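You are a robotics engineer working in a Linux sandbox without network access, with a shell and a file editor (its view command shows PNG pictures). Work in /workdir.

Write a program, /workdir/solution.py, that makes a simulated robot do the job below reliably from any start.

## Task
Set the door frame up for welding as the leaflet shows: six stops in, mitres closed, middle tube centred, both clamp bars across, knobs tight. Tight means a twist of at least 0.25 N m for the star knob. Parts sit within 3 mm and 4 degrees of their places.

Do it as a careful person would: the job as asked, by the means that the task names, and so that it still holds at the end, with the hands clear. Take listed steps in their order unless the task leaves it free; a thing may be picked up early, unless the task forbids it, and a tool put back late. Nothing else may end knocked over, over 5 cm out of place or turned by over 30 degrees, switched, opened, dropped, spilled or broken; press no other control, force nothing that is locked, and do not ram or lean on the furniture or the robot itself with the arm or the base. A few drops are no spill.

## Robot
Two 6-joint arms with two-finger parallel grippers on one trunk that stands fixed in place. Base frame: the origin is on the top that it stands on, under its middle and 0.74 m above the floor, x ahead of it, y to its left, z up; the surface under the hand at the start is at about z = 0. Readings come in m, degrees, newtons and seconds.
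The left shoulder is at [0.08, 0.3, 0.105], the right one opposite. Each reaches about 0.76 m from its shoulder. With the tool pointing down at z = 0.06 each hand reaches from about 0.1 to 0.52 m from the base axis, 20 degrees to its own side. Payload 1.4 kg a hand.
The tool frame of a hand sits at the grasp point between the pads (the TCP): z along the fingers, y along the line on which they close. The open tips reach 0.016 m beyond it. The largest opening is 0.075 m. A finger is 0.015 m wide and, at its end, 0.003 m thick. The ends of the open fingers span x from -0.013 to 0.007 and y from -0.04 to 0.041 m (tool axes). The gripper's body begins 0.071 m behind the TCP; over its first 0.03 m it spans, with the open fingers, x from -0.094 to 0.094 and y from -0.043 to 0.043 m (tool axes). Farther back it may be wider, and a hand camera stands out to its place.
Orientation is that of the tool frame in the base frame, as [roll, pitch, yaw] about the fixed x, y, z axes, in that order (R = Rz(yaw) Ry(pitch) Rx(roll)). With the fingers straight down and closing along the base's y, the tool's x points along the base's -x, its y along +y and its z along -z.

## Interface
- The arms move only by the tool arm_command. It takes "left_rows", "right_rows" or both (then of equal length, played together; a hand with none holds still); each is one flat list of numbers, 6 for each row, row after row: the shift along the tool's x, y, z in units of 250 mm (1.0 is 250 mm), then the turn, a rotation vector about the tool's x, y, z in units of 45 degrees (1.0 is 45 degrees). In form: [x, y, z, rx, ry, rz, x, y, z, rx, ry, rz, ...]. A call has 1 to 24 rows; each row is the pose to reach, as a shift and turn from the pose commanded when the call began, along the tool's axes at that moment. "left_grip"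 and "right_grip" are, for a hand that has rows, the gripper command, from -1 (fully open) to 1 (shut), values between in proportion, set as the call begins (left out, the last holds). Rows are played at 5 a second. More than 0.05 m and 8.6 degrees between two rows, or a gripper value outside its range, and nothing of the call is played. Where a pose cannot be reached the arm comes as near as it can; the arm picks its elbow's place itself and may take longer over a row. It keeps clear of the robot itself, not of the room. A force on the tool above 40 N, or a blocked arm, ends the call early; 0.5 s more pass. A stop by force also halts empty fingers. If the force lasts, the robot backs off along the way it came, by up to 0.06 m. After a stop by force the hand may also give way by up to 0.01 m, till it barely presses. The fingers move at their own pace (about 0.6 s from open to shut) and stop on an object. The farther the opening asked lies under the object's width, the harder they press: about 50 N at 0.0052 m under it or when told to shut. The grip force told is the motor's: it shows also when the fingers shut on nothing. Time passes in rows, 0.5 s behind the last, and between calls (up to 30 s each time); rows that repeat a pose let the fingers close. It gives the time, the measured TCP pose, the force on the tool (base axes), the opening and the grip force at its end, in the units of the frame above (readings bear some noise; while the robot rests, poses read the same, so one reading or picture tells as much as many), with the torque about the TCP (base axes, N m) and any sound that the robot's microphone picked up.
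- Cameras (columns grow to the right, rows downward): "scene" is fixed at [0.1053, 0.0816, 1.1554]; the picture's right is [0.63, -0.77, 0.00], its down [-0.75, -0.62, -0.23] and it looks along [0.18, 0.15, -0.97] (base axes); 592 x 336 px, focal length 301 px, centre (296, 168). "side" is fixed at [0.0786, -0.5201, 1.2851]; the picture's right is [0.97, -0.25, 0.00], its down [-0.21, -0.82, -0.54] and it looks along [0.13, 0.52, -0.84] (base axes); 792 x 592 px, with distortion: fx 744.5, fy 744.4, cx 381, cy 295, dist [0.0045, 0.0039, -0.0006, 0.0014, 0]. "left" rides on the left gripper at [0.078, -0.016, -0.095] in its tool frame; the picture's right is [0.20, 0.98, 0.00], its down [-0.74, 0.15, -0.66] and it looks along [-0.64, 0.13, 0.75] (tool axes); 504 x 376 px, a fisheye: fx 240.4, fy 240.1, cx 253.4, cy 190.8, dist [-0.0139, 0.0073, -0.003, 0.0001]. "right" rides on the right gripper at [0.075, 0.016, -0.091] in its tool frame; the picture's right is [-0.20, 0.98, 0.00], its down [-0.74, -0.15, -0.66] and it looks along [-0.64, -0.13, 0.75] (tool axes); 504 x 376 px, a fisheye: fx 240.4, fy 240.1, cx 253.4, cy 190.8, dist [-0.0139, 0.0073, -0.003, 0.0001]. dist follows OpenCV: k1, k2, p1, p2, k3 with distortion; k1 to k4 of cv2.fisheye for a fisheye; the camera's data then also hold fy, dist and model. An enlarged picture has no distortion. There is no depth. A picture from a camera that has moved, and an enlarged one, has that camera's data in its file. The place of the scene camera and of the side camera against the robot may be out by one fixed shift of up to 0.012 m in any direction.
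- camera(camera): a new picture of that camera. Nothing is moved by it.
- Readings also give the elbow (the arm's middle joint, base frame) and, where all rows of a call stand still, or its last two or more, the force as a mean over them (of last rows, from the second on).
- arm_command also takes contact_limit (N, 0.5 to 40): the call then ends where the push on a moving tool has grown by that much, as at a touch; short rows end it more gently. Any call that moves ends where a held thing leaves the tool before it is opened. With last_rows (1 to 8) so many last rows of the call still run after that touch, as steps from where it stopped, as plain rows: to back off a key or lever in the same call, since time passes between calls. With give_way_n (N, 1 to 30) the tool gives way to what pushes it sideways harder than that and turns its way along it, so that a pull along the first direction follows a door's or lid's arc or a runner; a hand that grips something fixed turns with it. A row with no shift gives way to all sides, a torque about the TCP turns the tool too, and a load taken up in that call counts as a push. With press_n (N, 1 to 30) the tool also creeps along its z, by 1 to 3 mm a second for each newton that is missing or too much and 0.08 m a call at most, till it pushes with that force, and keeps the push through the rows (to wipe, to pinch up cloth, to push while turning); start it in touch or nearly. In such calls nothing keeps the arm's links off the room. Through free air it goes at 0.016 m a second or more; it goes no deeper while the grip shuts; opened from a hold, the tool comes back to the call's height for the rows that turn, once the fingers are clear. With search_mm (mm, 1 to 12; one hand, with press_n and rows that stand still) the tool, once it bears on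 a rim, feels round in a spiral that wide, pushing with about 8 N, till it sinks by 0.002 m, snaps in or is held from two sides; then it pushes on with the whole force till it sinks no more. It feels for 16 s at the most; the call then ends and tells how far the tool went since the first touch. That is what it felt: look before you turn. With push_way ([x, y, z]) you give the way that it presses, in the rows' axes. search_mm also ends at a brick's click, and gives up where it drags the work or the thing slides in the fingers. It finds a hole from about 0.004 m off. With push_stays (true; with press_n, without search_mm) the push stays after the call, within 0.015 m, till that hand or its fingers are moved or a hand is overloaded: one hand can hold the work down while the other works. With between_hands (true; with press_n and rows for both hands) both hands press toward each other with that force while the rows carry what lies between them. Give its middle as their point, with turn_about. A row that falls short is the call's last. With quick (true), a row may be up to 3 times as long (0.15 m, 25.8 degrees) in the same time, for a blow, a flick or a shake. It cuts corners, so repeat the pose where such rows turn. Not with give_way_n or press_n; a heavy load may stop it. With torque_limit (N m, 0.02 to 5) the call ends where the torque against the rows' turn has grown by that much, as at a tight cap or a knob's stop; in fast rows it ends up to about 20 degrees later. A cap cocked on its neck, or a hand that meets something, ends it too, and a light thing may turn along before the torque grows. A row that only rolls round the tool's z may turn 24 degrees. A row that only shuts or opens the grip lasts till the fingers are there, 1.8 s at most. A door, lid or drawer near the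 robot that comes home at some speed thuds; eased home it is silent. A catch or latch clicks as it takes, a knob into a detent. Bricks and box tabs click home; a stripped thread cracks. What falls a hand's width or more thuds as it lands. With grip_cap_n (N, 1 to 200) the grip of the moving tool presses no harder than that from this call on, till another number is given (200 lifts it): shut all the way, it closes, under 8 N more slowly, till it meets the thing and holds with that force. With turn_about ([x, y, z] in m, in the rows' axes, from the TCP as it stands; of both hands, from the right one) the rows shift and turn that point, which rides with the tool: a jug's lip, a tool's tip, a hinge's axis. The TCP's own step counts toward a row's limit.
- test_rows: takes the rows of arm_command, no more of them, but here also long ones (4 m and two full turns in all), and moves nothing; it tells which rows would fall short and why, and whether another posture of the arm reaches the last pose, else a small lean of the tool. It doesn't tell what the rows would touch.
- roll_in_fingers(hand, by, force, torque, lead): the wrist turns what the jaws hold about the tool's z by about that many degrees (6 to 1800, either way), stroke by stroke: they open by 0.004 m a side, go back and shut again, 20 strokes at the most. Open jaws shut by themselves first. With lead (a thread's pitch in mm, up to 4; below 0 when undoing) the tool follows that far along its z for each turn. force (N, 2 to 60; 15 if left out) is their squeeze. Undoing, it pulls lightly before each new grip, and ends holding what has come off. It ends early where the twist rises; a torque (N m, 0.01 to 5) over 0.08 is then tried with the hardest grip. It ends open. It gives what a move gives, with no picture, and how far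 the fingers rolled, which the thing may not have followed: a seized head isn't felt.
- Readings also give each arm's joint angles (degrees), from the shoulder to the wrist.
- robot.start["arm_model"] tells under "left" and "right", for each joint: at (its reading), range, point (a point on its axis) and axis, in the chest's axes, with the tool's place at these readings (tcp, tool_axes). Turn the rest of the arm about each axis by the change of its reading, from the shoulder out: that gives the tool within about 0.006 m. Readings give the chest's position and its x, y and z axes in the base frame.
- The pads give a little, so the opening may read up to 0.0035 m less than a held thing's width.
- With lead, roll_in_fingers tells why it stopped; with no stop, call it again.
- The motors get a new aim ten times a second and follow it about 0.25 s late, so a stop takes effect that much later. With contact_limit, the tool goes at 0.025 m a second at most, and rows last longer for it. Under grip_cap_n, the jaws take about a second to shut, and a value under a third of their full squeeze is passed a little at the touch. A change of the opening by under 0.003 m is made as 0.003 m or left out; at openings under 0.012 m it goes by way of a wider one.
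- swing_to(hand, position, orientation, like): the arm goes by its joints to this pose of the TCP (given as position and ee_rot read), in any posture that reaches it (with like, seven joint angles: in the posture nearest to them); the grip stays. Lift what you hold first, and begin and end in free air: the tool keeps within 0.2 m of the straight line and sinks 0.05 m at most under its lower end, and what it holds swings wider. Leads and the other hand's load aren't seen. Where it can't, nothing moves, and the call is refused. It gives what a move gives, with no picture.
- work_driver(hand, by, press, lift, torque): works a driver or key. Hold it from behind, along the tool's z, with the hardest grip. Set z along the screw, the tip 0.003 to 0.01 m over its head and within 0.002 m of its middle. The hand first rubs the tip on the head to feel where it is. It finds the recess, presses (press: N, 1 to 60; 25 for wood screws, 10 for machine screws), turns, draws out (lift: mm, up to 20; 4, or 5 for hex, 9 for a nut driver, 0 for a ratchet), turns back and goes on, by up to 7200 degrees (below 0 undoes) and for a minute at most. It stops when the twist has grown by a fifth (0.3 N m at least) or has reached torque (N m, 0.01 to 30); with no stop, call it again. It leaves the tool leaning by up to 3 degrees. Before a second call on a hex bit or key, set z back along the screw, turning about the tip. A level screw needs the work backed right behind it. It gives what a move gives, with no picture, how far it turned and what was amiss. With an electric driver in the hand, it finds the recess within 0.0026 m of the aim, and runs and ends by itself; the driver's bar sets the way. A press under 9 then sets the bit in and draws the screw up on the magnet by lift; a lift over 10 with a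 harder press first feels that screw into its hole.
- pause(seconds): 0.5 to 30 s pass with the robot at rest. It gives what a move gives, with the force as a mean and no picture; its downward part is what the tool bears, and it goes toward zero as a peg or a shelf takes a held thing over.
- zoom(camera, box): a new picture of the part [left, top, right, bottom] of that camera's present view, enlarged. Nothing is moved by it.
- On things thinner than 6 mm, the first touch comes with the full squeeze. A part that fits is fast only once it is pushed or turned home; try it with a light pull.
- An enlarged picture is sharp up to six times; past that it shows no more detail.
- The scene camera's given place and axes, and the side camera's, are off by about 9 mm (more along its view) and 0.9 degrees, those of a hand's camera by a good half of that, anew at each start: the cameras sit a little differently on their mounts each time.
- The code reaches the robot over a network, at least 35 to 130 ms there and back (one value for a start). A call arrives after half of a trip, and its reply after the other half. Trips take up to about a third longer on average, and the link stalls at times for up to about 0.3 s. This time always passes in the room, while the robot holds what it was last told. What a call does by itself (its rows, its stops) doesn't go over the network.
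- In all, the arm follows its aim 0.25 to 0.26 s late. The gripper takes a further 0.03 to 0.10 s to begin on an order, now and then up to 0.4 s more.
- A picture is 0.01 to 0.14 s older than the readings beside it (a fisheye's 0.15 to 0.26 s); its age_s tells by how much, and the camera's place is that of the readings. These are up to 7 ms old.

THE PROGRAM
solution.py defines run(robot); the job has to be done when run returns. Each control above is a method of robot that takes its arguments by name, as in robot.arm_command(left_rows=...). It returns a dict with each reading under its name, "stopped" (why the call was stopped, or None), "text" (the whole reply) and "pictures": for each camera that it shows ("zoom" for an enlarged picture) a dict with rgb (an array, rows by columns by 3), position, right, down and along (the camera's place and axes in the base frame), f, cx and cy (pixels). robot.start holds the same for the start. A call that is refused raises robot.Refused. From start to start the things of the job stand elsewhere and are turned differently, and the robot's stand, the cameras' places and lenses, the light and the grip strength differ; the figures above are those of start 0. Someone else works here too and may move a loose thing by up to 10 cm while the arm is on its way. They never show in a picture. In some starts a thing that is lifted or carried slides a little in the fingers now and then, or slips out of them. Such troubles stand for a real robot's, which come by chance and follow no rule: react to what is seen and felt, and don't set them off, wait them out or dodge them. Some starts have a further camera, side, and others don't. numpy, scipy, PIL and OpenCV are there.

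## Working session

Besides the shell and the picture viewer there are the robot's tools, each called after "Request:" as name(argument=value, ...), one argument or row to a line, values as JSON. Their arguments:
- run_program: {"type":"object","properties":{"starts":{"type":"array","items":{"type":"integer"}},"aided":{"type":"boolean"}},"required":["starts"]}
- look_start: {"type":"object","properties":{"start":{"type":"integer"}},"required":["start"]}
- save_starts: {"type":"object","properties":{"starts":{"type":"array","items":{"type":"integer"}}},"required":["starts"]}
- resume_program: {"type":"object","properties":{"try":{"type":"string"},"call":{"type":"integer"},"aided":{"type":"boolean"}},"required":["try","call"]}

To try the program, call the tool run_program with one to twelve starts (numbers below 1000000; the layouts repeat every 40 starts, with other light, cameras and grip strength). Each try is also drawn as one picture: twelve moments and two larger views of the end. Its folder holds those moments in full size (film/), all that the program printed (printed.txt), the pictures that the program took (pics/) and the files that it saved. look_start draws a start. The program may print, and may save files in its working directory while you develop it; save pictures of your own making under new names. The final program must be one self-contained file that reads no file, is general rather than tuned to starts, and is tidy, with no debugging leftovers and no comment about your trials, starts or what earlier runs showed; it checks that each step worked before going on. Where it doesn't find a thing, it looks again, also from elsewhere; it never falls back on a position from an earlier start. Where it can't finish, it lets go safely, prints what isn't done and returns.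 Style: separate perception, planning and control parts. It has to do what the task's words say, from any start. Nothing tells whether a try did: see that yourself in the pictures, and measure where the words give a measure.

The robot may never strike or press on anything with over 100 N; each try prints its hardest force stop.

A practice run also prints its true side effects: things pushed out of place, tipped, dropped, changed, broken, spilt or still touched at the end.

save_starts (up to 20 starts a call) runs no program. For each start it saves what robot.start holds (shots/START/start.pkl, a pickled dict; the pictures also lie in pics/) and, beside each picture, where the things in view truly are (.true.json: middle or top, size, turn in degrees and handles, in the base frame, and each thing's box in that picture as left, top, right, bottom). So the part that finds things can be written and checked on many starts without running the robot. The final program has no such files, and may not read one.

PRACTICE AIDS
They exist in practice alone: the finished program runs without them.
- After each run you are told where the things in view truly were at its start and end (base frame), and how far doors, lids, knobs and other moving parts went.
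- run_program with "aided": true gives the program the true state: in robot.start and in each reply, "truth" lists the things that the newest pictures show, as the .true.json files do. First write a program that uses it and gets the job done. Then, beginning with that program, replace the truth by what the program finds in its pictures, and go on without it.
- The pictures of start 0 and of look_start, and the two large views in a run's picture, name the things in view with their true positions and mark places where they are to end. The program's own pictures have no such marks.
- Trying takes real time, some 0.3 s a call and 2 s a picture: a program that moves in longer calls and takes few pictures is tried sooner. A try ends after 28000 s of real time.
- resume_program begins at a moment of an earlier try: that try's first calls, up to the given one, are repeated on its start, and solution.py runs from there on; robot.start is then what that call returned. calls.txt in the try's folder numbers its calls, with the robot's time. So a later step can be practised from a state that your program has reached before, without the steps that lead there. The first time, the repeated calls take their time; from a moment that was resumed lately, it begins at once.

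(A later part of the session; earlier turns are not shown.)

```bash
cd /workdir; cat src/34_survey.py; cat src/40_plan.py
```

```text
# ---- finding things on the table

def ramp(values, start, end):
    return np.clip((values - start) / (end - start), 0, 1).astype(np.float32)


class TableMap:
    """A view laid flat on a level just over the table, with its colours told apart against the wood's."""
    CELL, LEVEL = 2 * MM, 0.02
    LOW, HIGH = np.array([-0.1, -1.05]), np.array([0.95, 1.05])

    def __init__(self, view, table, slant=65):
        self.view = view
        xs, ys = (np.arange(low, high, self.CELL) for low, high in zip(self.LOW, self.HIGH))
        self.points = at_height(lattice(xs, ys), self.LEVEL).reshape(len(xs), len(ys), 3)
        pixels = view.pixels(self.points)
        self.seen = view.shows(pixels) & (angle_between(view.eye - self.points, Z) < slant)
        tone = np.log(sample(cv2.GaussianBlur(view.rgb.astype(np.float32), (0, 0), 0.8), pixels) + 8)
        tone = tone @ np.array([[1, 0, 1 / 3], [-1, 1, 1 / 3], [0, -1, 1 / 3]], np.float32)
        self.on_table = self.inside(self.flattened(at_height(table, 0))) & self.seen
        usual = np.median(tone[self.on_table], 0) if self.on_table.any() else 0
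        self.red, self.yellow, self.light = np.moveaxis(tone - usual, -1, 0)
        self.wood = self.seen & (abs(self.red) < 0.07) & (abs(self.yellow) < 0.1)

    def flattened(self, points):
        """Where on the map's level some points show."""
        eye = self.view.eye
        return eye + (points - eye) * (self.LEVEL - eye[2]) / np.minimum(points[:, 2:] - eye[2], -0.02)

    def inside(self, outline):
        cells = np.clip((outline[:, :2] - self.LOW) / self.CELL, -1e4, 1e4)[:, ::-1].round().astype(np.int32)
        return cv2.fillConvexPoly(np.zeros(self.seen.shape, np.uint8), cv2.convexHull(cells), 1) > 0

    def covered_by(self, bodies):
        """The cells that show the bodies."""
        covered = np.zeros_like(self.seen)
        for body in bodies:
            for solid in body.shape.solids:
                covered |= self.inside(self.flattened(apply(body.pose, solid.corners)))
        return covered

    def against(self, values, body):
        """Which cells show a body, and how far the cell values lie over what is usual on it."""
        cells = self.covered_by([body] if body else []) & self.seen
        return cells, values - (np.median(values[cells]) if cells.any() else 0)

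    def colour(self, name, world):
        """How much each cell has of a colour. Steel and dark things on the plate show only by their brightness."""
        if name == 'brass':
            return ramp(self.yellow, 0.08, 0.22)
        if name == 'red':
            return ramp(self.red, 0.15, 0.3)
        on_plate, lighter = self.against(self.light, world.plate)
        on_rack, yellower = self.against(self.yellow, world.rack)
        grey = np.where(on_rack, ramp(yellower, -0.05, -0.11), ramp(self.yellow, -0.08, -0.17))
        grey *= ramp(self.red, 0.05, -0.03)
        if name == 'steel':
            return grey * np.where(on_plate, ramp(lighter, 0.05, 0.25), ramp(self.light, -0.45, -0.15))
        return grey * np.where(on_plate, ramp(lighter, -0.08, -0.25), ramp(self.light, 0.05, -0.15))

    def colour_of(self, part, world, others):
        """How much of its kind's colour shows at a part's place, where no higher part covers it."""
        higher = [other for other in world.parts if other.position[2] > part.position[2] + 5 * MM]
        cells = self.covered_by([part]) & ~self.covered_by([*others, *higher]) & self.seen
        return np.percentile(self.colour(part.kind.colour, world)[cells], 60) if cells.any() else 0

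    def match(self, values, patches, yaws):
        """Correlates cell values with weighted oblongs at several yaws. Returns the best score and yaw of each cell."""
        half = int(max(abs(outline).max() for outline, _ in patches) * 1.1 / self.CELL) + 12
        scores = np.full(values.shape, -1, np.float32)
        best = np.zeros_like(scores)
        for yaw in yaws:
            kernel = np.zeros((2 * half + 1, 2 * half + 1), np.float32)
            for outline, weight in patches:
                corners = (apply(turn(Z, yaw), at_height(outline, 0))[:, 1::-1] / self.CELL + half) * 16
                patch = cv2.fillConvexPoly(0 * kernel, corners.round().astype(np.int32), 1, shift=4)
                kernel += weight * patch / patch.sum()
            score = cv2.filter2D(values, -1, kernel, borderType=cv2.BORDER_CONSTANT)
            best, scores = np.where(score > scores, yaw, best), np.maximum(score, scores)
        return scores, best


def find_table(flat, plate):
    """The outline of the wood round the plate."""
    wood = cv2.morphologyEx(flat.wood.astype(np.uint8), cv2.MORPH_OPEN, np.ones((9, 9), np.uint8))
    _, labels = cv2.connectedComponents(wood)
    near = (norm(flat.points - plate.position) < 0.35) & (wood > 0)
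    cells = np.isin(labels, np.flatnonzero(np.bincount(labels[near]) > 1000))
    points = flat.view.on_level(flat.view.pixels(flat.points[cells]), 0)
    return cv2.convexHull(points[:, :2].astype(np.float32))[:, 0].astype(float)


def find_leaflet(flat, world):
    """The leaflet, by the lower edge of its board on the wood; None if it does not show."""
    paper = np.where(flat.covered_by(world.bodies()) | ~flat.seen, 0.3, ~flat.wood).astype(np.float32)
    patches = [(oblong(5, 45, -200, 200), 1), (oblong(-30, -15, -200, 200), -0.4),
               (oblong(-15, 10, 220, 240), -0.3), (oblong(-15, 10, -240, -220), -0.3)]
    scores, yaws = flat.match(paper, [(outline * MM, weight) for outline, weight in patches], np.arange(-40, 41, 2.5))
    cell = np.unravel_index((scores * flat.on_table * (flat.points[..., 0] > 0.3)).argmax(), scores.shape)
    leaflet = Body(LEAFLET, pose(at_height(flat.points[cell][:2], 0)) @ turn(Z, yaws[cell]))
    leaflet.pose, _ = fit_body(leaflet, [flat.view], [8 * MM, 8 * MM, 0, 0, 0, 1.5], world.bodies())
    return leaflet if scores[cell] > 0.55 else None


def fit_any_way(part, views, spread, others, axes=np.eye(3), searches=1):
    """Like fit_body, but a part that rolls and does not fit well is also tried on its other faces."""
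    best = fit_body(part, views, spread, others, axes, searches)
    needed = best[1] + 0.08
    for roll in range(90, 360 // len(part.kind.twins), 90) if part.kind.rolls and needed < 0.9 else ():
        at = part.pose @ turn(X, roll)
        at = at @ turn(Y, 180 * (at[2, 2] < -0.5))
        at = raised(at, part.bottom - Body(part.shape, at).bottom)
        fit = fit_body(Part(part.kind, at), views, spread, others, axes, searches)
        if fit[1] > needed:
            best, needed = fit, fit[1]
    return best


def identify(kind, views, point, yaw, world, others):
    """Tries each way that a part may lie at a point seen in the views. Returns the best part and its share of edges."""
    eye, best, found = views[0].eye, 0, (None, 0)
    for index, (rest, turns) in enumerate(kind.rests):
        for extra in turns:
            part = Part(kind, rest)
            for _ in range(3):
                height = part.position[2]
                spot = eye + (point - eye) * (height + 6 * MM - eye[2]) / (point[2] - eye[2])
                part.pose = world.laid_down(kind.shape, pose(spot) @ turn(Z, yaw + extra) @ rest)
                if abs(part.position[2] - height) < 3 * MM:
                    break
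            swing = 10 if len(turns) > 2 else 2.5 * (kind is not STOP)
            part.pose, share = fit_body(part, views, [4 * MM, 4 * MM, 0.5 * MM, 0, 0, swing], others)
            score = (share - 0.25) * unhidden(part, views, others) - 0.05 * bool(index)
            if score > best:
                best, found = score, (part, share)
    return found


def find_parts(flat, world, kind, count, others, enlarge, least=0.4):
    """Looks for a count of new parts of a kind. Returns all that show a least share of their edges, the surest first.

    The function enlarge gives sharper views of some points.
    """
    alike = [body for body in world.bodies(world.plate) if body is not world.rack
             and (kind.colour != 'red' or body not in world.parts or body.kind is kind)]
    free = flat.on_table & ~flat.covered_by(alike) & ~grey_dilation(flat.covered_by(others), 9)
    values = flat.colour(kind.colour, world) * free
    x, y = kind.patch / 2 - MM
    gap, rim = (12 * MM if x > y else 5 * MM), 5 * MM
    patches = [(oblong(-x, x, -y, y), 1), (oblong(x + gap, x + gap + rim, -y, y), -0.35),
               (oblong(-x - gap - rim, -x - gap, -y, y), -0.35),
               (oblong(-x, x, y + rim, y + 2 * rim), -0.25), (oblong(-x, x, -y - 2 * rim, -y - rim), -0.25)]
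    scores, yaws = flat.match(values, patches, np.arange(0, 180, 4) if x > y else (0, 45))
    near_plate = grey_dilation(flat.covered_by([world.plate]), 15)
    scores = (scores > 0.25) * (scores + 0.6 * ~near_plate)     # its holes and shadows mislead, so it comes last
    found, sure = [], 0
    for tried in range(count + 14):
        cell = np.unravel_index(scores.argmax(), scores.shape)
        if not scores[cell] or (sure >= count and tried >= count + 3):
            break
        around = oblong(-x - 2 * y, x + 2 * y, -2 * y, 2 * y) if x > y else ring(2 * y)
        around = apply(pose(flat.points[cell]) @ turn(Z, yaws[cell]), at_height(around, 0))
        part, share = identify(kind, enlarge(around), flat.points[cell], yaws[cell], world, [*others, *world.bodies()])
        if share > least and clearance(part.position, world.parts) > 4 * MM:
            found.append((2 * share + scores[cell], part))
            sure += share > 0.55
        scores[flat.inside(around)] = 0
    return [part for _, part in sorted(found, key=lambda entry: -entry[0])]


def find_furniture(view):
    """The world without its loose parts; corrects the view's camera by the plate. None if the plate does not show."""
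    plate = find_drilled(view, PLATE, HOLES, PLATE_TOP)
    if plate is None:
        return None
    world = World(plate.pose)
    align_on_plate([view], world, 0.01, 0.6, searches=1)
    world.rack = find_drilled(view, RACK, RACK_HOLES, RACK_TOP, [world.plate])
    world.table = find_table(TableMap(view, world.table), world.plate)
    world.leaflet = find_leaflet(TableMap(view, world.table), world)
    world.wall = Body(WALL, pose(world.table[:, 0].max() * X))
    return world


def check_seats(views, flat, world, others):
    """Measures how the parts sit in their seats, forgets those that are gone and notes those that have come.

    A part that has only fallen about into a seat counts as loose; a knob, which may have caught its thread, does not.
    """
    align_on_plate(views, world, 1 * MM, 0.05, others)
    spreads = {STOP: [MM, MM, 0, 0, 0, 0], KNOB: [MM, MM, 3 * MM, 0, 0, 15]}
    for kind, seats in STEPS:
        known = {part.seat: part for part in world.of_kind(kind)}
        spread = spreads.get(kind, [2 * MM, 2 * MM, 0, 0, 0, 1.5])
        for name in seats:
            if name not in known and len(world.of_kind(kind)) == len(seats):
                continue
            seat = world.seat_pose(kind, name)
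            part = known.get(name) or Part(kind, seat)
            around = [*others, *world.bodies(part)]
            place, share = (fit_body if name in known else fit_any_way)(part, views, spread, around, seat[:3, :3])
            colour = flat.colour_of(Part(kind, place), world, others)
            if name not in known and share > 0.5 and colour > 0.5:
                was_set = world.settings[kind, name] and place[:3, 1] @ seat[:3, 1] > 0.5
                part.seat = name if was_set or kind is KNOB else None
                world.parts.append(part)
            elif name in known and share + colour < 0.75 and unhidden(part, views, around) > 0.3:
                world.parts.remove(part)
            if share > 0.4:
                part.pose = place if kind is not STOP else seat


def update_parts(view, world, others, enlarge):
    """Forgets the parts that are no longer where they were, and looks for all that are missing."""
    for part in world.loose():
        around = [*others, *world.bodies(part)]
        if unhidden(part, [view], around) > 0.5:
            part.pose, share = fit_body(part, [view], [1.5 * MM, 1.5 * MM, 0, 0, 0, 1.5], around)
            if share < 0.42:
                world.parts.remove(part)
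    flat = TableMap(view, world.table)
    if world.settings or world.failures:
        frame = apply(world.plate.pose, at_height(oblong(-0.088, 0.088, -0.138, 0.138), 0.015))
        check_seats(enlarge(frame), flat, world, others)
    for kind, seats in STEPS:
        missing = len(seats) - len(world.of_kind(kind))
        if missing > 0:
            found = find_parts(flat, world, kind, missing, others, enlarge)
            world.parts += [part for part in found if not world.is_dismissed(part)][:missing]


# ======================================================================================
# Planning
# ======================================================================================

HOVER = 0.045           # a hand looks from this far over its work, and comes and goes straight up and down
LINK_RADIUS = 0.045
ROBOT_BERTH = 0.04      # an arm may refuse to come nearer than this to the robot's own body
WIGGLE = np.array([0.3, 0, 0, 0.3, 0.3, 0])     # degrees that the joints swing to and fro as they settle
BRINK_ROOM = 4 * MM     # room that is planned under a part to be set on an edge, for the lower finger
RELAY_COST = 4          # of putting a part down on the way, against a cost of 1 for an awkward grasp


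class NoWay(Trouble):
    """An arm cannot get to a posture."""


class Surroundings:
    """What one arm has to keep clear of while the other is parked."""

    def __init__(self, world, models, hand, without=None):
        self.model, self.robot = models[hand], [POLE, *trunks(models, hand)]
        self.bodies = [*world.bodies(without), *trunks(models, hand)]

    def room_for(self, points, limit=0.02):
        return np.minimum(clearance(points, self.bodies, limit), points[..., 2])

    def room_for_links(self, q):
        return clearance(self.model.links(q), self.bodies, 0.02 + LINK_RADIUS).min(-1) - LINK_RADIUS

    def room_from_robot(self, q, points):
        """How far the links and points that ride with the tool stay from the robot's own body."""
        links = clearance(self.model.links(q), self.robot, ROBOT_BERTH + LINK_RADIUS).min(-1) - LINK_RADIUS
        return np.minimum(clearance(apply(self.model.tool(q), points), self.robot, ROBOT_BERTH).min(-1), links)

    def permits_work(self, q, points):
        """Whether the robot lets the arm come down to the first of some postures and go through them all."""
        if self.room_from_robot(q, points).min() > 0.99 * ROBOT_BERTH:
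            return True
        tucked = np.r_[min(q[0, 0], 30), TUCKED[1:]]
        high = self.model.solve(raised(self.model.tool(q[0]), HOVER))
        return self.model.permits([tucked, high if joint_room(high) > 0 else q[0], *q, q[-1] + WIGGLE, q[-1] - WIGGLE])
< truncated lines 273-365 >
...e: the tool in the part's frame, and how far to open."""

    def __init__(self, site, key, gap):
        side, twin, grasp = self.key = key
        self.site, self.hand, self.at = site, list(HANDS)[side], site.poses[twin]
        self.grasp, self.width = site.kind.grasps[grasp], site.kind.widths[grasp]
        self.opening = self.width + gap

    @property
    def tool(self):
        return self.at @ self.grasp


class Site:
    """A pose of a part with the cost of each hand, twin and grasp there.

    Costs are first rough, and are made exact only for the holds that a plan wants.
    """
    GAPS = ((16 * MM, 0), (11 * MM, 0.3), (7 * MM, 0.9))     # the jaws' spare opening and its cost

    def __init__(self, world, models, kind, at, part=None, seat=None):
        self.models, self.kind, self.part, self.seat, self.failures = models, kind, part, seat, world.failures
        self.poses, self.holds = at @ kind.twins, {}
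        self.around = {hand: Surroundings(world, models, hand, part) for hand in HANDS}
        self.costs = np.array([self._rough_costs(hand) for hand in HANDS]) + norm(at[:3, 3] - world.plate.position) / 2

    def _tools(self, spin):
        return self.poses[:, None] @ turn(Z, -spin) @ self.kind.grasps

    def _rough_costs(self, hand):
        """Costs by lean, reach and the room of the hand's corners."""
        stroke, tools = self.kind.stroke if self.seat else 0, self._tools(0)
        lean = angle_between(tools[..., :3, 2], -Z)
        corners = hand_shape(hand, round(self.kind.widths.min() / MM) + 7).corners
        good = lean < (21 if stroke else 62)
        good[good] = (tools[good][:, 2, :3] @ corners.T + tools[good][:, 2, 3:] > hand_margin(corners)).all(1)
        room = np.full(lean.shape, 90.0)
        for height, spin in [(0, 0), (HOVER, 0)] + [(0, spin) for spin in range(stroke, 0, -32)]:
            q = self.models[hand].solve(raised(self._tools(spin)[good], height))
            room[good] = np.minimum(room[good], joint_room(q, 6 if height else 14))
            good &= room > 2.5
        if good.any() and (self.part or self.seat):
            good[good] = (self.around[hand].room_for(apply(tools[good], corners), 5 * MM) > hand_margin(corners)).all(1)
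        costs = (lean / (25 if self.seat else 35)) ** 2 + np.maximum(1 - room / 12, 0) ** 2
        return np.where(good, costs + failure_cost(self.failures, hand, tools), np.inf)

    def best_hold(self, side, grasp, tolerance=0):
        """The cheapest hold with a hand and grasp, or None if a closer look adds over a tolerance to its cost."""
        key = side, self.costs[side, :, grasp].argmin(), grasp
        if key not in self.holds:
            self.holds[key], extra = self._look_closer(key)
            self.costs[key] += extra
            if extra > tolerance:
                return None
        return self.holds[key]

    def least_cost(self):
        """The cost of its best hold, if one of the few that seem best will do."""
        for _ in range(8):
            side, _, grasp = np.unravel_index(self.costs.argmin(), self.costs.shape)
            if self.costs.min() == np.inf or self.best_hold(side, grasp):
                return self.costs.min()
        return min((self.costs[key] for key in self.holds), default=np.inf)

    def _look_closer(self, key):
        """The hold with the widest opening that has room all the way down, and what it costs on top."""
        for gap, cost in self.GAPS:
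            hold = Hold(self, key, gap)
            tools, around = raised(hold.tool, np.array([HOVER, 0.025, 0.012, 0])), self.around[hold.hand]
            q, skin = around.model.solve(tools), hand_shape(hold.hand, round(hold.opening / MM)).skin
            if around.room_for_links(q).min() < 0:
                break
            spare = (around.room_for(apply(tools, skin), 8 * MM) - hand_margin(skin)).min()
            if spare > 0 and Body(self.kind.shape, hold.at).distance(apply(hold.tool, skin), 3 * MM).min() > 2 * MM:
                if not around.permits_work(q, skin[::3]):
                    break
                closeness = max(0.99 - around.room_from_robot(q, skin[::3]).min() / ROBOT_BERTH, 0)
                return hold, cost + max(0.6 - spare / (4 * MM), 0) + 3 * closeness
        return None, np.inf


def free_poses(world, models, kind, part, rests):
    """Poses on bare table where a part may be put down: the roomiest in each patch of the table."""
    spots = at_height(lattice(np.arange(0.12, 0.52, 0.02), np.arange(-0.7, 0.71, 0.02)), 0)
    spots = spots[[world.room_on_table(spot) > kind.shape.reach + 0.05 for spot in spots]]
    spots = spots[norm(spots - POLE.position) > 0.17]
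    bodies = [*world.bodies(part), *(model.trunk() for model in models.values())]
    line = np.linspace(-X, X, 9) * (kind.patch[0] - kind.patch[1]) / 2 + 4 * MM * Z
    patches = np.unique((spots[:, :2] / [0.13, 0.17]).round(), axis=0, return_inverse=True)[1].ravel()
    found = []
    for rest in rests:
        upright = rest[2, 2] > 0.9
        for yaw in np.arange(0, 360 / len(kind.twins) if upright else 360, 30):
            places = pose(spots) @ turn(Z, yaw)
            room = clearance(apply(places, line), bodies, 0.07).min(1) - kind.patch[1] / 2
            for patch in np.unique(patches[room > 0.025]):
                found.append(places[np.argmax(room * (patches == patch))] @ rest)
    return found


def cheapest_move(kind, starts, goals, relays):
    """The first move of the cheapest way from a start to a goal, with up to three stops on the table.

    Returns the holds for picking up and for putting down, or None.
    """
    ends, sites = [*goals, *relays], [*goals, *relays, *starts]
    costs = np.array([site.costs.min(1) for site in sites]) + kind.costs / 2
    for attempt in range(1500):
        onward = np.r_[np.zeros(len(goals)), np.full(len(relays), np.inf)]
        for _ in range(4):
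            putting = costs[:len(ends)] + onward[:, None, None]
            total = (costs + putting.min(0)).reshape(len(sites), -1)
            onward[len(goals):] = total[len(goals):len(ends)].min(1) + RELAY_COST
        here = len(ends) + total[len(ends):].min(1).argmin()
        if total[here].min() == np.inf:
            return None
        holds = []
        while here >= len(goals) and len(holds) < 8:
            side, grasp = divmod(total[here].argmin(), len(kind.grasps))
            there = putting[:, side, grasp].argmin()
            for index in (here, there):
                holds.append(sites[index].best_hold(side, grasp, attempt / 150))
                costs[index] = sites[index].costs.min(1) + kind.costs / 2
            here = there
        if all(holds):
            return holds[:2], total[len(ends):].min()
    return None


def plan_move(world, models, parts, seats):
    """The next move that brings one of some parts of a kind to, or nearer to, one of the seats."""
    kind = parts[0].kind
    starts = [Site(world, models, kind, part.pose, part=part) for part in parts]
    own = parts[0] if len(parts) == 1 else None
    goals = [Site(world, models, kind, world.plate.pose @ at, own, name) for name, at in seats.items()]
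    found = cheapest_move(kind, starts, goals, [])
    if found is None or found[1] > RELAY_COST + 1:
        rests = [rest for rest, _ in kind.rests[:1 + (found is None)]]
        relays = [Site(world, models, kind, at) for at in free_poses(world, models, kind, own, rests)]
        found = cheapest_move(kind, starts, goals, relays) or found
    return found and found[0]


def plan_clearing(world, models, part, hold=None, rests=None):
    """A move that takes a part to bare table; with a hold, in that hold."""
    kind, start = part.kind, hold.site if hold else Site(world, models, part.kind, part.pose, part=part)
    if hold:
        start.costs[:], start.costs[hold.key] = np.inf, 0
    rests = rests or [rest for rest, _ in kind.rests]
    goals = [Site(world, models, kind, at) for at in free_poses(world, models, kind, None, rests)]
    found = goals and cheapest_move(kind, [start], goals, [])
    return found and found[0]


def plan_rolling(world, models, part):
    """A move that sets a rolled part on an edge, from which it tips onto a right face, or else to a handier place."""
    rolled = 90 * np.sign(part.pose[2, 1])
    brinks = [raised(resting(part.shape, turn(X, rolled + tilt)), BRINK_ROOM) for tilt in (-58, 58)]
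    return plan_clearing(world, models, part, rests=brinks) or plan_clearing(world, models, part)


def plan_retreat(world, models, hold):
    """Where a part goes that cannot go where it was meant to: back, or to bare table if it was perched."""
    move = Part(hold.site.kind, hold.at).perched and plan_clearing(world, models, hold.site.part, hold)
    return move[1] if move else hold


def between_neighbours(world, part, seat):
    """A tube's seat, shifted along the tube to where it has most room from the other tubes."""
    shifts = np.linspace(-MM, MM, 21) * (part.kind.colour == 'steel')
    tubes = [other for other in world.parts if other.seat and other.kind.colour == 'steel' and other is not part]
    seats = seat @ pose(np.outer(shifts, X))
    room = clearance(apply(seats @ pose(part.kind.stages[-2]), part.shape.skin), tubes, 4 * MM).min(1)
    return seats[np.argmax(room - 0.1 * abs(shifts))]


# ---- raking parts that no hand can grasp where they lie

Rake = collections.namedtuple('Rake', 'hand part start end')


def rake_tools(part, face):
    """Poses of shut fingers behind a part, their tips just over the ground; the best for pushing come first."""
    lean, aside, roll = lattice((10, 20, 28, 35, 42, 49, 55), (0, -30, 30, -60, 60, -90, 90), range(-180, 180, 30)).T
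    order = np.argsort(lean / 40 + abs(aside) / 45 + 2 * abs(abs(roll) - 90) / 90)
    tilts = (turn(Z, aside) @ turn(Y, lean) @ turn(Z, roll - aside) @ TOOL_DOWN)[order]
    frame = pose(at_height(part.position[:2], part.bottom)) @ turn(Z, face)
    rear, _, height = (apply(inverse(frame), part.corners) * [-1, 1, 1]).max(0)
    x, y, z = np.moveaxis(apply(tilts, finger_shape(0).skin), -1, 0)
    up = 3 * MM - z.min(1)
    front, tip = (np.where(z + up[:, None] < top, x, -1).max(1) for top in (height + 3 * MM, 6 * MM))
    touching = (z + up[:, None] < height + 3 * MM) & (x > front[:, None] - 3 * MM)
    shifts = np.c_[-rear - 7 * MM - front, -(y * touching).sum(1) / touching.sum(1), up]
    return (frame @ pose(shifts) @ tilts)[front - tip < 1.5 * height]


def rake_outcomes(world, models, part):
    """The free ways to push a part, each with the cost of grasping it afterwards or its distance from the arms."""
    kind, others = part.kind, world.bodies(part)
    feet = np.array([arm_foot(hand) for hand in HANDS])
    if kind.long:
        ways = lattice(heading(part.pose[:3, 0]) + np.arange(0, 360, 90), (-25, 0, 25))
    else:
        ways = lattice(range(0, 360, 15), [0])
    for (face, aside), length in itertools.product(ways, (0.03, 0.06, 0.09)):
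        way = turn(Z, face + aside)[:3, 0]
        sweep = pose(np.linspace(0 * way, length * way, 9) + 2 * MM * Z) @ part.pose
        room = clearance(apply(sweep, part.shape.skin), [*others, *trunks(models)]).min(1)
        if room.min() >= min(1.5 * MM, room[0]) and world.room_on_table(sweep[-1, :3, 3]) > kind.shape.reach:
            cost = Site(world, models, kind, pose(length * way) @ part.pose, part=part).least_cost()
            cost = min(cost, 8 + 20 * abs(norm(feet - sweep[-1, :3, 3]) - 0.3).min())
            endwise = abs(part.pose[:3, 0] @ way) > 0.8 and kind.long
            yield cost + abs(aside) / 50 + 2 * endwise + 1 - room[-1] / 0.02, part, face, (length + 0.01) * way


def plan_rake(world, models, parts):
    """The rake with the best outcome for one of some parts."""
    outcomes = [outcome for part in parts for outcome in rake_outcomes(world, models, part)]
    for _, part, face, shift in sorted(outcomes, key=lambda outcome: outcome[0]):
        starts = rake_tools(part, face)
        tools = pose(np.r_[[HOVER * Z], np.linspace(0 * shift, shift, 5), [shift + HOVER * Z]]) @ starts[:, None]
        candidates = []
        for hand in HANDS:
            around, shape = Surroundings(world, models, hand, part), hand_shape(hand, 0)
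            q = around.model.solve(tools)
            good = (joint_room(q, 8).min(1) > 3) & (failure_cost(world.failures, hand, starts) < 3)
            for points in (shape.corners, shape.skin[::3]):
                if good.any():
                    good[good] = (around.room_for(apply(tools[good], points), 5 * MM) > hand_margin(points)).all((1, 2))
            candidates += [(index, hand, around, q[index]) for index in np.flatnonzero(good)]
        for index, hand, around, q in sorted(candidates, key=lambda candidate: candidate[:2])[:40]:
            if around.room_for_links(q).min() > 0 and around.permits_work(q, hand_shape(hand, 0).skin[::3]):
                return Rake(hand, part, starts[index], tools[index, -2])
    return None


# ---- the next thing to do

def wants_work(world, part):
    """Whether a seated part needs a hand again; once it is built over, only if it is nearly out of bounds."""
    if part.kind is KNOB:
        return part.seat not in world.tight
    settings, later = world.settings[part.kind, part.seat], KINDS[KINDS.index(part.kind) + 1]
    leeway = part.kind.leeway + 0.4 * MM * max(settings - 2, 0) if world.open_seats(later) else np.inf
    astray = part in world.in_the_way or world.misfit(part) > min(leeway, 2.4 * MM)
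    return astray and not world.tight and settings < 10


def choices(world, models):
    """What could be done next, the most urgent first: moves, rakes, or a kind of which a part has to be found."""
    due = world.due
    for part in filter(world.is_over_plate, world.loose()):
        if part.kind is due:
            yield plan_move(world, models, [part], world.open_seats(due))
        yield plan_clearing(world, models, part)
    for kind, seats in STEPS:
        needed_now = kind is due and not world.loose(due)
        if len(world.of_kind(kind)) < len(seats) and (needed_now or kind not in world.sought):
            yield kind
    for kind, seats in STEPS:
        for part in world.of_kind(kind):
            if part.seat and wants_work(world, part):
                yield plan_move(world, models, [part], {part.seat: seats[part.seat]})
        if kind is due:
            yield plan_move(world, models, world.loose(due), world.open_seats(due))
            yield from (plan_rolling(world, models, part) for part in world.loose(due) if part.rolled)
            yield plan_rake(world, models, world.loose(due))
            for part in world.loose():
                if part.kind is not due and clearance(part.corners, world.loose(due), 0.08).min() < 0.08:
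                    yield plan_clearing(world, models, part)
            return


def plan_next(world, models):
    """The most urgent thing that can be done, or None."""
    return next(filter(None, choices(world, models)), None)
```

```bash
cd /workdir; cat dev/fin.py; ls runs/043_start86 | head -50; ls runs/043_start86/ck_* | tr '\n' ' '
```

```text
# last overview of runs, cropped round the plate: fin.py out.png RUN...
exec(open('/workdir/dev/rl.py').read())
ims=[]
for run in sys.argv[2:]:
    run,_,call=run.partition(':')
    call=int(call) if call else max(int(f.split('ck_')[1][:-4]) for f in glob.glob(f'/workdir/runs/{run}/ck_*.pkl'))
    w,ms,st=load_ck(run,call);v,M=overview_before(run,call,st['scene'])
    k=max(c for c,n in M.items() if n.endswith('scene') and c<=call)
    views=[v]+[View(pic(run,M[c]),st['scene']) for c in range(k+10,call+1) if c in M][:6]
    xs,ys=np.linspace(.13,-.13,390),np.linspace(.18,-.18,540);P=apply(w.plate.pose,at_height(lattice(xs,ys),.02)).reshape(390,540,3)
    im=np.zeros((390,540,3),np.uint8)
    for u in views:
        px=u.pixels(P);ok=u.shows(px);im[ok]=sample(u.rgb,px)[ok]
    ims.append(label(im[:,:,::-1].copy(),run))
ims+=[ims[0]*0]*(-len(ims)%3)
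cv2.imwrite(sys.argv[1],np.vstack([np.hstack(ims[i:i+3]) for i in range(0,len(ims),3)]))
calls.txt
ck_1003.pkl
ck_1073.pkl
ck_1095.pkl
ck_114.pkl
ck_1262.pkl
ck_1301.pkl
ck_1317.pkl
ck_1472.pkl
ck_158.pkl
ck_202.pkl
ck_248.pkl
ck_301.pkl
ck_337.pkl
ck_380.pkl
ck_448.pkl
ck_547.pkl
ck_601.pkl
ck_666.pkl
ck_699.pkl
ck_747.pkl
ck_855.pkl
ck_909.pkl
ck_965.pkl
film
film.png
log.txt
moves.pkl
pics
printed.txt
sheet00.jpg
sheet01.jpg
sheet02.jpg
sheet03.jpg
sheet04.jpg
sheet05.jpg
sheet06.jpg
sheet07.jpg
sheet08.jpg
solution.py
runs/043_start86/ck_1003.pkl runs/043_start86/ck_1073.pkl runs/043_start86/ck_1095.pkl runs/043_start86/ck_114.pkl runs/043_start86/ck_1262.pkl runs/043_start86/ck_1301.pkl runs/043_start86/ck_1317.pkl runs/043_start86/ck_1472.pkl runs/043_start86/ck_158.pkl runs/043_start86/ck_202.pkl runs/043_start86/ck_248.pkl runs/043_start86/ck_301.pkl runs/043_start86/ck_337.pkl runs/043_start86/ck_380.pkl runs/043_start86/ck_448.pkl runs/043_start86/ck_547.pkl runs/043_start86/ck_601.pkl runs/043_start86/ck_666.pkl runs/043_start86/ck_699.pkl runs/043_start86/ck_747.pkl runs/043_start86/ck_855.pkl runs/043_start86/ck_909.pkl runs/043_start86/ck_965.pkl 
```

```bash
cd /workdir; python3 dev/fin.py tmp/fin86.png 043_start86:909 043_start86:965 043_start86:1003 043_start86:1073 043_start86:1262 043_start86:1472; sed -n '/ 909 /,/ 1003 /p' runs/043_start86/log.txt | cut -c1-250 | head -90
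```

```text
 1099  909   seats s82/100 s73/100 s87/100 s83/100 s76/100 s82/100 l70/100 l56/100 s73/100 s56/100 m71/100
 1099  909  survey -> n=15 new:  seated: lon(-52.7 -0.8 0.1|0.8) lon(53.2 -1.0 -0.2|1.1) sho(-0.7 -102.3 0.3|1.0) mid(-0.1 0.6 -1.3|1.4) sho(0.8 101.2 0.1|1.0)
 1099  909  move right clamp bar None at [ 430. -502.    6.] lean 0 gap 16 q [-25.  44.  67.  68.  90. -30.] ==> right clamp bar the left stud at [ 349. -208.   50.] lean 0 gap 16 q [17. 18. 98. 63. 90. 14.]
 1104  910   set_opening -> 40.0 w 40.3
 1111  913   fit#138 clamp bar share 0.87 moved [ 0.1 -4.6 -2.4  0.   0.   0.1]
 1113  914   move_to -> err [ 2.2  2.4  2.  -0.1 -0.3  0.2] F [-0.3, 0.8, 1.9]
 1115  916   settle -> True err [-0.9  0.8 -2.6  0.1  0.4  0. ] F [-0.9, -0.1, 0.4]
 1117  917   move_to -> err [-1.3  1.2  0.2  0.3  0.5  0. ] F [-0.1, -0.4, 2.7]
 1117  917   settle -> True err [-1.3  1.2  0.2  0.3  0.5  0. ] F [-0.1, -0.4, 2.7]
 1118  918   set_opening -> 0.0 w 23.2
 1124  921   fit#139 clamp bar share 0.78 moved [ 0.  -0.3  2.6 -0.2 -0.3  0.3]
 1124  921   fit#140 clamp bar share 0.35 moved [-1.8 -1.8  4.6  0.  -1.4  0.6]
 1124  921   fit#141 clamp bar share 0.78 moved [ 0.  -0.3  2.7 -0.2 -0.3  0.3]
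 1124  921   fit#142 clamp bar share 0.36 moved [-1.  -0.7  8.   0.1  0.6  0. ]
 1124  922   fit#143 plate share 0.72 moved [-1.  -0.1  0.1  0.1  0.2  0.1]
 1124  922   sink 
 1127  923    move_to -> err [ 1.2  1.1 -1.3  0.2 -0.3 -0.2] F [0.6, -0.3, -0.1]
 1131  927      fit#144 plate share 0.75 moved [-0.4  0.4 -0.2  0.1  0.1 -0.1]
 1135  931      fit#145 plate share 0.75 moved [ 1.1 -0.1 -0.4  0.  -0.2  0. ]
 1138  935      fit#146 plate share 0.74 moved [-0.3  0.3  0.1  0.   0.1  0. ]
 1140  937      fit#147 plate share 0.74 moved [-0.7 -0.2  0.2 -0.   0.1 -0. ]
 1141  939      fit#148 plate share 0.74 moved [ 0.  -0.   0.2  0.   0.   0.1]
 1141  939     settle -> True err [ 0.   0.  -0.8 -0.1 -0.3 -0.2] F [-0.7, 0.1, -0.9]
 1141  939    guide -> 
 1143  940    move_to -> err [ 1.1  0.2 -0.8  0.  -0.3 -0.2] F [-1.1, 1.3, 0.7]
 1143  941      fit#149 plate share 0.73 moved [ 1.4  0.5 -0.2  0.2 -0.3 -0. ]
 1143  941     settle -> True err [-0.1 -0.1 -0.8 -0.1 -0.  -0.2] F [-1.1, 1.3, 0.7]
 1143  941    guide -> 
 1145  942    move_to -> err [ 0.4  0.1 -1.3 -0.1 -0.3 -0.1] F [-0.4, -0.2, -0.5]
 1146  944      fit#150 plate share 0.73 moved [-1.4 -0.4  0.5 -0.1  0.2  0. ]
 1148  946      fit#151 plate share 0.73 moved [-0.   0.  -0.2 -0.   0.  -0.1]
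 1148  946     settle -> True err [-0.4 -0.4 -0.6 -0.  -0.2  0.1] F [3.6, 1.3, -1.0]
 1148  946    guide -> 
 1148  946   sink -> True
 1150  947   set_opening -> 40.0 w 40.5
 1161  951   anchor -> right [ 0.05  0.09 -0.1   0.11  0.09 -0.05] None
 1161  965   seats s80/100 s73/100 s84/100 s79/100 s79/100 s82/100 l67/100 l56/100 s73/100 s53/100 m72/100 c20/100
 1161  965  survey -> n=15 new:  seated: lon(-52.6 -0.8 0.0|0.9) lon(53.1 -1.0 -0.2|1.1) sho(-0.7 -102.3 0.3|1.0) mid(-0.1 0.6 -1.4|1.4) cla(0.0 50.0 0.0|0.0) sho(0.9 101.1 0.1|1.1)
 1161  965  planned, search refused/ok [0, 0] cpu 3
 1161  965  rake right clamp bar [ 610. -507.   18.] [ 514. -477.   18.]
 1169  966   set_opening -> 0.0 w 0.0
 1177  970   fit#152 clamp bar share 0.82 moved [-0.7 -5.   1.2  0.   0.  -0.1]
 1179  971   move_to -> err [ 0.8  3.1 -1.8  0.2  0.1  0.2] F [-0.3, -0.1, 2.4]
 1180  972   settle -> True err [ 0.5  1.3 -2.2  0.2  0.1  0.1] F [0.3, 0.1, 1.4]
 1181  973   move_to -> err [ 0.6  1.3 -2.   0.2  0.2  0.1] F [0.3, 0.5, 2.2]
 1188  979   settle -> True err [ 0.3 -0.5 -1.3 -0.2 -0.1 -0.1] F [3.3, -1.9, -0.3]
 1194  981   move_to -> err [ 6.2  1.2  3.4 -0.6 -1.3 -0.1] F [3.7, -2.0, -0.6]
 1195  982   move_to -> err [ 3.3  1.8  3.2 -0.2 -0.4  0.1] F [-3.1, 3.2, -0.2]
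 1205  986   anchor -> right [ 0.    0.12 -0.12  0.1   0.08 -0.09] None
 1205 1003   seats s84/100 s74/100 s82/100 s81/100 s78/100 s84/100 l67/100 l54/100 s75/100 s55/100 m73/100 c18/100 c10/0
```

View /workdir/tmp/fin86.png

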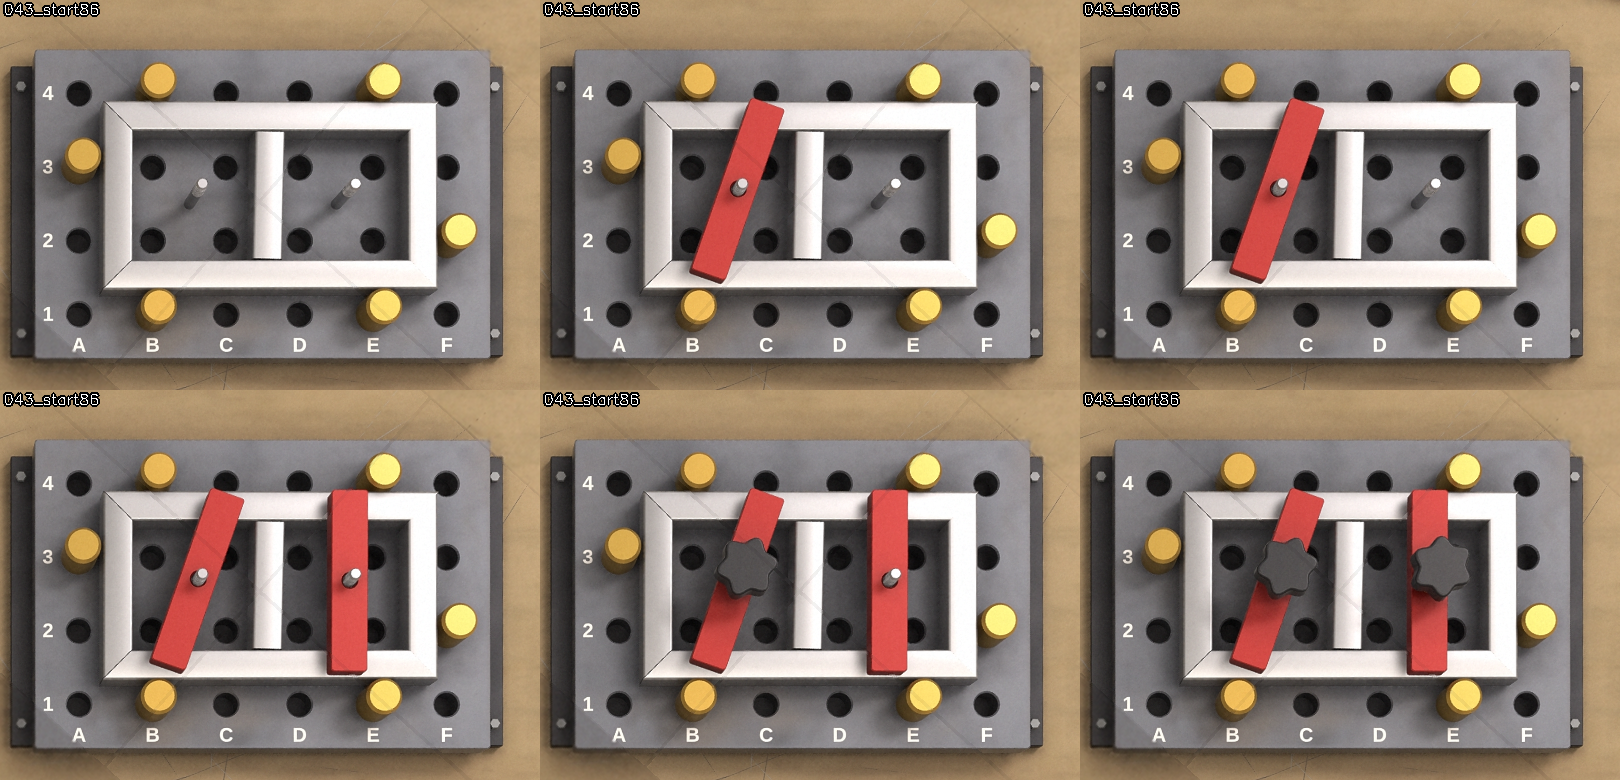

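```bash
cd /workdir; sed -n '940,956p' runs/043_start86/calls.txt | cut -c1-400; ls runs/043_start86/pics | awk -F_ '$1>=440' | head -0; ls runs/043_start86/film; cat src/50_control.py
```

```text
940 1143.4 s arm_command
941 1143.4 s zoom
942 1145.4 s arm_command
943 1146.5 s arm_command
944 1146.6 s zoom
945 1147.9 s arm_command
946 1147.9 s zoom
947 1149.9 s arm_command
948 1151.6 s arm_command
949 1155.9 s arm_command
950 1159.8 s arm_command
951 1160.6 s swing_to
952 1160.7 s camera
953 1160.7 s zoom
954 1160.8 s zoom
955 1160.8 s zoom
956 1160.8 s zoom
00_0s.png
01_83s.png
02_212s.png
03_372s.png
04_556s.png
05_741s.png
06_1036s.png
07_1268s.png
08_1506s.png
09_1704s.png
10_2055s.png
11_2181s.png
# ======================================================================================
# Control
# ======================================================================================

class Stopped(Trouble):
    """The robot ended a move early."""


def fewest_joints(J, error, scatter):
    """Joint changes that take most of an error away, using no joint whose scatter costs more than it gains."""
    best = (np.inf, None)
    for used in itertools.product((False, True), repeat=6):
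        part = J * used
        change = np.linalg.solve(part.T @ part + 0.5 * np.eye(6), part.T @ error)
        effort = 0.4 * ((part * scatter) ** 2).sum() + 0.1 * sum(used) + 0.5 * change @ change
        cost = ((error - part @ change) ** 2).sum() + effort
        if any(used) and cost < best[0]:
            best = (cost, change)
    return best[1]


class Arm:
    """Drives one arm by its joints and makes up for their friction and backlash.

    A joint trails its command by a lag that depends on the way it last moved, and the link
    trails the motor by the backlash. Joint angles in and out of this class are the links'.
    """
    LAG = np.array([[-0.42, -1.25, -1.40, -1.35, -1.0, -0.75], [0.42, 1.15, 0.90, 1.30, 1.0, 0.75]])
    BACKLASH = np.array([0.135, 0.07, 0.04, 0.07, 0.15, 0.065])
    BREAKAWAY = np.array([0.25, 0.35, 0.30, 0.35, 0.30, 0.25])      # what a pulse needs beyond the lag
    SCATTER = np.array([0.10, 0.20, 0.27, 0.20, 0.10, 0.10])        # how far a pulse misses its aim
    REST = 0.75                                                     # share of the lag kept at rest
    ROW_SHIFT, ROW_TURN = 0.042, np.radians(7.8)

    def __init__(self, robot, hand):
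        self.robot, self.hand = robot, hand
        self.read, self.play = np.zeros(6), np.zeros(6)     # the motors' angles, and the links' against them
        self._take(robot.start)
        self.eye = View(robot.start['pictures'][hand])
        self.model = ArmModel(hand, inverse(self.read_pose) @ self.eye.given, self.permits)
        self.lag, self.breakaway = self.LAG.copy(), np.tile(self.BREAKAWAY, (2, 1))
        self.way, self.command, self.first_posture = np.ones(6), self.read, self.read
        self.load = None            # the part in the fingers
        self.held = None            # its pose in the tool frame

    # ---- state

    def _take(self, reply):
        rotation = Rotation.from_euler('xyz', reply[self.hand + '_ee_rot'], degrees=True).as_matrix()
        self.read_pose = pose(reply[self.hand + '_position'], rotation)
        read = joint_angles(self.hand, self.read_pose)
        if not np.isfinite(read).all():
            read = np.delete(np.array(reply[self.hand + '_joint angles'], float), 2)
        self.read, self.play = read, np.clip(self.play - 0.7 * (read - self.read), -self.BACKLASH, self.BACKLASH)
        self.width, self.twist = reply[self.hand + '_width'], abs(reply[self.hand + '_ft_torque'][2])

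    @property
    def q(self):
        return self.read + self.play

    @property
    def tool(self):
        return self.model.tool(self.q)

    @property
    def load_pose(self):
        return self.tool @ self.held

    @property
    def holding(self):
        return self.load is not None and self.width > 0.006

    @property
    def parked(self):
        return abs(self.q - PARKED).max() < 4

    @property
    def fingers(self):
        return Body(finger_shape(round(self.width / MM)), self.tool)

    @staticmethod
    def _friction(q):
        """How the friction scales with the posture: the shoulder's grows with the reach."""
        scale = np.ones(6)
        scale[1] = 0.5 + 0.66 * np.sin(np.radians(q[1])) + 0.35 * np.sin(np.radians(q[1] + q[2] - ELBOW_BEND))
        return np.maximum(scale, 0.5)

    def _command_for(self, q, share=1.0):
        lag = np.where(self.way > 0, self.lag[1], self.lag[0]) * self._friction(q)
        return q + self.BACKLASH * self.way + share * lag

    # ---- calls

    def anchor(self):
        """Commands the arm to where it is, so that it is known from where the relative rows count."""
        q = self.command = np.clip(self.read, JOINT_MIN + 1, JOINT_MAX - 1)
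        T = tool_pose(self.hand, q)
        with contextlib.suppress(self.robot.Refused):
            self._take(self.robot.swing_to(
                hand=self.hand, position=T[:3, 3].tolist(), like=np.insert(q, 2, 0).tolist(),
                orientation=Rotation.from_matrix(T[:3, :3]).as_euler('xyz', degrees=True).tolist()))

    def _rows(self, commands):
        steps = as_step(inverse(tool_pose(self.hand, self.command)) @ tool_pose(self.hand, commands))
        for before, rotation in zip(steps[:, 3:], steps[1:, 3:]):
            if norm(rotation - before) > np.pi:     # keeps the turns counting on past half a circle
                rotation -= 2 * np.pi * unit(rotation)
        return {self.hand + '_rows': (steps / np.repeat([0.25, np.pi / 4], 3)).ravel().tolist()}

    def _send(self, commands, **options):
        """Plays joint commands as rows, split where a row or a call would be too long."""
        joints = [self.command]
        for q in np.clip(commands, JOINT_MIN + 0.3, JOINT_MAX - 0.3):
            for count in itertools.count(1):
                between = np.linspace(joints[-1], q, count + 1)
                T = tool_pose(self.hand, between)
                steps = as_step(inverse(T[:-1]) @ T[1:])
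                if norm(steps[:, :3]).max() < self.ROW_SHIFT and norm(steps[:, 3:]).max() < self.ROW_TURN:
                    break
            joints += list(between[1:])
        joints = np.array(joints[1:])
        for batch in np.array_split(joints, -(-len(joints) // 18)):
            try:
                reply = self.robot.arm_command(**self._rows(batch), **options)
            except self.robot.Refused as refusal:
                raise Trouble('a move was refused') from refusal
            self._take(reply)
            self.command = batch[-1]
            if reply['stopped'] or 'out of reach' in reply['text']:
                self.anchor()
            if reply['stopped']:
                raise Stopped(reply['stopped'])
            if 'would meet' in reply['text']:
                raise Trouble('the robot is in its own way')

    def permits(self, path):
        """Asks the robot, without moving, whether it would let the arm go through some postures."""
        legs = np.diff(np.r_[[self.q], path], axis=0)
        lengths = abs(legs).max(1) + 1e-6
        counts = 1 + (lengths / lengths.sum() * (24 - len(legs))).astype(int)
        commands = np.concatenate([np.linspace(end - leg, end, count + 1)[1:] + np.clip(4 * leg, *1.3 * self.LAG)
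                                   for end, leg, count in zip(path, legs, counts)])
        try:
            reply = self.robot.test_rows(**self._rows(np.clip(commands, JOINT_MIN + 1, JOINT_MAX - 1)))
        except self.robot.Refused:
            return True
        return 'would meet' not in reply['text']

    # ---- moves

    def follow(self, path, free=True, **options):
        """Moves through joint angles; in free air the joints' lags are learnt from the outcome."""
        last, command, commands, travel = self.q, self.command, [], np.zeros(6)
        for q in path:
            moving, before = abs(q - last) > 0.08, self.way
            self.way = np.where(moving, np.sign(q - last), self.way)
            if (self.way != before).any() or not commands:
                commands.append(np.where(moving & ((self.way != before) | (not commands)),
                                         self._command_for(last, self.REST), command))
            command = np.where(moving, self._command_for(q), command)
            commands.append(command)
            travel = travel * (self.way == before) + moving * abs(q - last)
            last = np.where(moving, q, last)
        self._send(commands + [command], **options)
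        self.play = np.where(travel > 0.6, -self.BACKLASH * self.way, self.play)
        if free:
            seen = (self.command - self.read) / self._friction(self.read)
            for joint in np.flatnonzero(travel > 0.8):
                side = int(self.way[joint] > 0)
                usual = self.LAG[side, joint]
                self.lag[side, joint] += 0.3 * (np.clip(seen[joint], usual - 0.8, usual + 0.8) - self.lag[side, joint])

    def move_to(self, tool, step=0.012, **options):
        self.follow(straight(self.model, self.tool, tool, step), **options)

    def rise(self):
        """Goes straight up to the hover, as far as the arm reaches."""
        path = self.model.solve(raised(self.tool, np.linspace(0, HOVER, 5)[1:]))
        self.follow(path[np.isfinite(path).all(1)])

    def angle_about(self, axis, tool):
        """How far the tool has gone clockwise from a pose about the z of another."""
        return -heading((inverse(axis) @ self.tool @ inverse(tool) @ axis)[:3, 0])

    def circle(self, axis, tool, angle, step=4, **options):
        """Goes round the z of one pose until the tool stands clockwise by an angle from another."""
        now = self.angle_about(axis, tool)
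        angles = np.linspace(now, angle, int(abs(angle - now) / step) + 2)[1:]
        path = self.model.solve(axis @ turn(Z, -angles) @ inverse(axis) @ tool)
        if not np.isfinite(path).all():
            raise Trouble('a place is out of reach')
        self.follow(path, **options)

    def nudge(self, change):
        """Moves joints by fractions of a degree: a short pulse breaks each loose, friction stops it."""
        before, moving = self.q, change != 0
        self.way = np.where(moving, np.sign(change), self.way)
        side, joints = (self.way > 0).astype(int), np.arange(6)
        rest = np.where(moving, self._command_for(before, self.REST), self.command)
        pulse = self._command_for(before + 1.2 * change) + self.way * self.breakaway[side, joints]
        after = self._command_for(before + change, self.REST)
        self._send([rest, np.where(moving, pulse, rest), np.where(moving, after, rest)])
        short = (change - (self.q - before)) * self.way
        self.breakaway[side, joints] += moving * np.clip(0.6 * short, -0.15, 0.15)
        self.breakaway = np.clip(self.breakaway, -0.3, 0.9)

    def settle(self, target, point=None, shift=0.5 * MM, height=MM, lean=0.6, spin=0.4, rounds=20, sight=None):
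        """Brings the tool to a pose, judged at a point that rides with it. Tells whether it got there.

        The function sight, if given, corrects the arm's model before the pose counts as reached.
        """
        point = target[:3, 3] if point is None else point
        scale, confirmed = np.array([shift, shift, height, lean, lean, spin]), sight is None
        for _ in range(rounds):
            wanted = target @ inverse(self.tool)
            here = apply(inverse(wanted), point[None])[0]
            error = np.r_[point - here, np.degrees(as_step(wanted)[3:])] / scale
            if max(norm(error[:2]), abs(error[2]), norm(error[3:5]), abs(error[5])) > 1:
                J = self.model.jacobian(self.q, here) / scale[:, None]
                self.nudge(np.clip(fewest_joints(J, error, self.SCATTER), -2, 2))
                confirmed = sight is None
            elif confirmed:
                return True
            else:
                sight()
                confirmed = True
        return False

    def carry_to(self, at, step=0.012, **options):
        self.move_to(at @ inverse(self.held), step, **options)

    def settle_load(self, at, **precision):
        return self.settle(at @ inverse(self.held), at[:3, 3], **precision)

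    def set_opening(self, opening, rows=4, **options):
        self._send([self.command] * rows, **{self.hand + '_grip': 1 - 2 * min(opening / FULL_OPENING, 1)}, **options)

    def grip(self, part, hold):
        """Shuts the fingers on a part, which they centre and turn to lie along them."""
        self.set_opening(0)
        self.load = part
        off = as_step(inverse(self.tool) @ part.pose @ hold.grasp)
        self.held = small_move(off * [1, 0, 1, 0, 1, 0]) @ inverse(hold.grasp)
        if abs(self.width + 1.5 * MM - hold.width) > 6 * MM:
            self.release(hold.opening, part.pose)
            raise Trouble(f'the fingers missed a {part.kind.name}')

    def release(self, opening, at):
        self.load.pose, self.load = at, None
        self.set_opening(opening)

    # ---- pictures

    def look(self, points=None, margin=0):
        """A picture from the hand: the whole, or enlarged round some points."""
        camera = self.eye.camera = self.tool @ self.model.mount
        if points is None:
            picture = self.robot.camera(camera=self.hand)['pictures'][self.hand]
        else:
            pixels, border = self.eye.pixels(points), margin / self.eye.pixel_size(points).mean()
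            low = np.clip(pixels.min(0) - border, 0, self.eye.size - 20)
            high = np.clip(pixels.max(0) + border, low + 20, self.eye.size)
            picture = self.robot.zoom(camera=self.hand, box=[*map(float, low), *map(float, high)])['pictures']['zoom']
        return View(picture, camera)


class FixedCamera:
    """Takes enlarged pictures with a camera that overlooks the table."""

    def __init__(self, robot, name):
        self.robot, self.name, self.eye = robot, name, View(robot.start['pictures'][name])

    def _zoom(self, corner, size):
        return self.robot.zoom(camera=self.name, box=np.r_[corner, corner + size].tolist())['pictures']['zoom']

    def overview(self, tiles=3):
        """A sharp picture of all that it sees."""
        whole, size = self.robot.camera(camera=self.name)['pictures'][self.name], self.eye.size / tiles
        pictures = [self._zoom(corner * size, size) for corner in lattice(range(tiles), range(tiles))]
        return View(stitch(whole, pictures, tiles), self.eye.camera)

    def close_ups(self, points):
        """The sharpest pictures that it gives of some points, in tiles."""
        pixels, size = self.eye.pixels(points), self.eye.size / 6
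        counts = np.minimum(np.ceil(np.ptp(pixels, axis=0) / size), 6).astype(int)
        first = np.clip((pixels.min(0) + pixels.max(0) - counts * size) / 2, 0, self.eye.size - counts * size)
        corners = first + lattice(*map(range, counts)) * size
        return [View(self._zoom(corner, size), self.eye.camera) for corner in corners]
```

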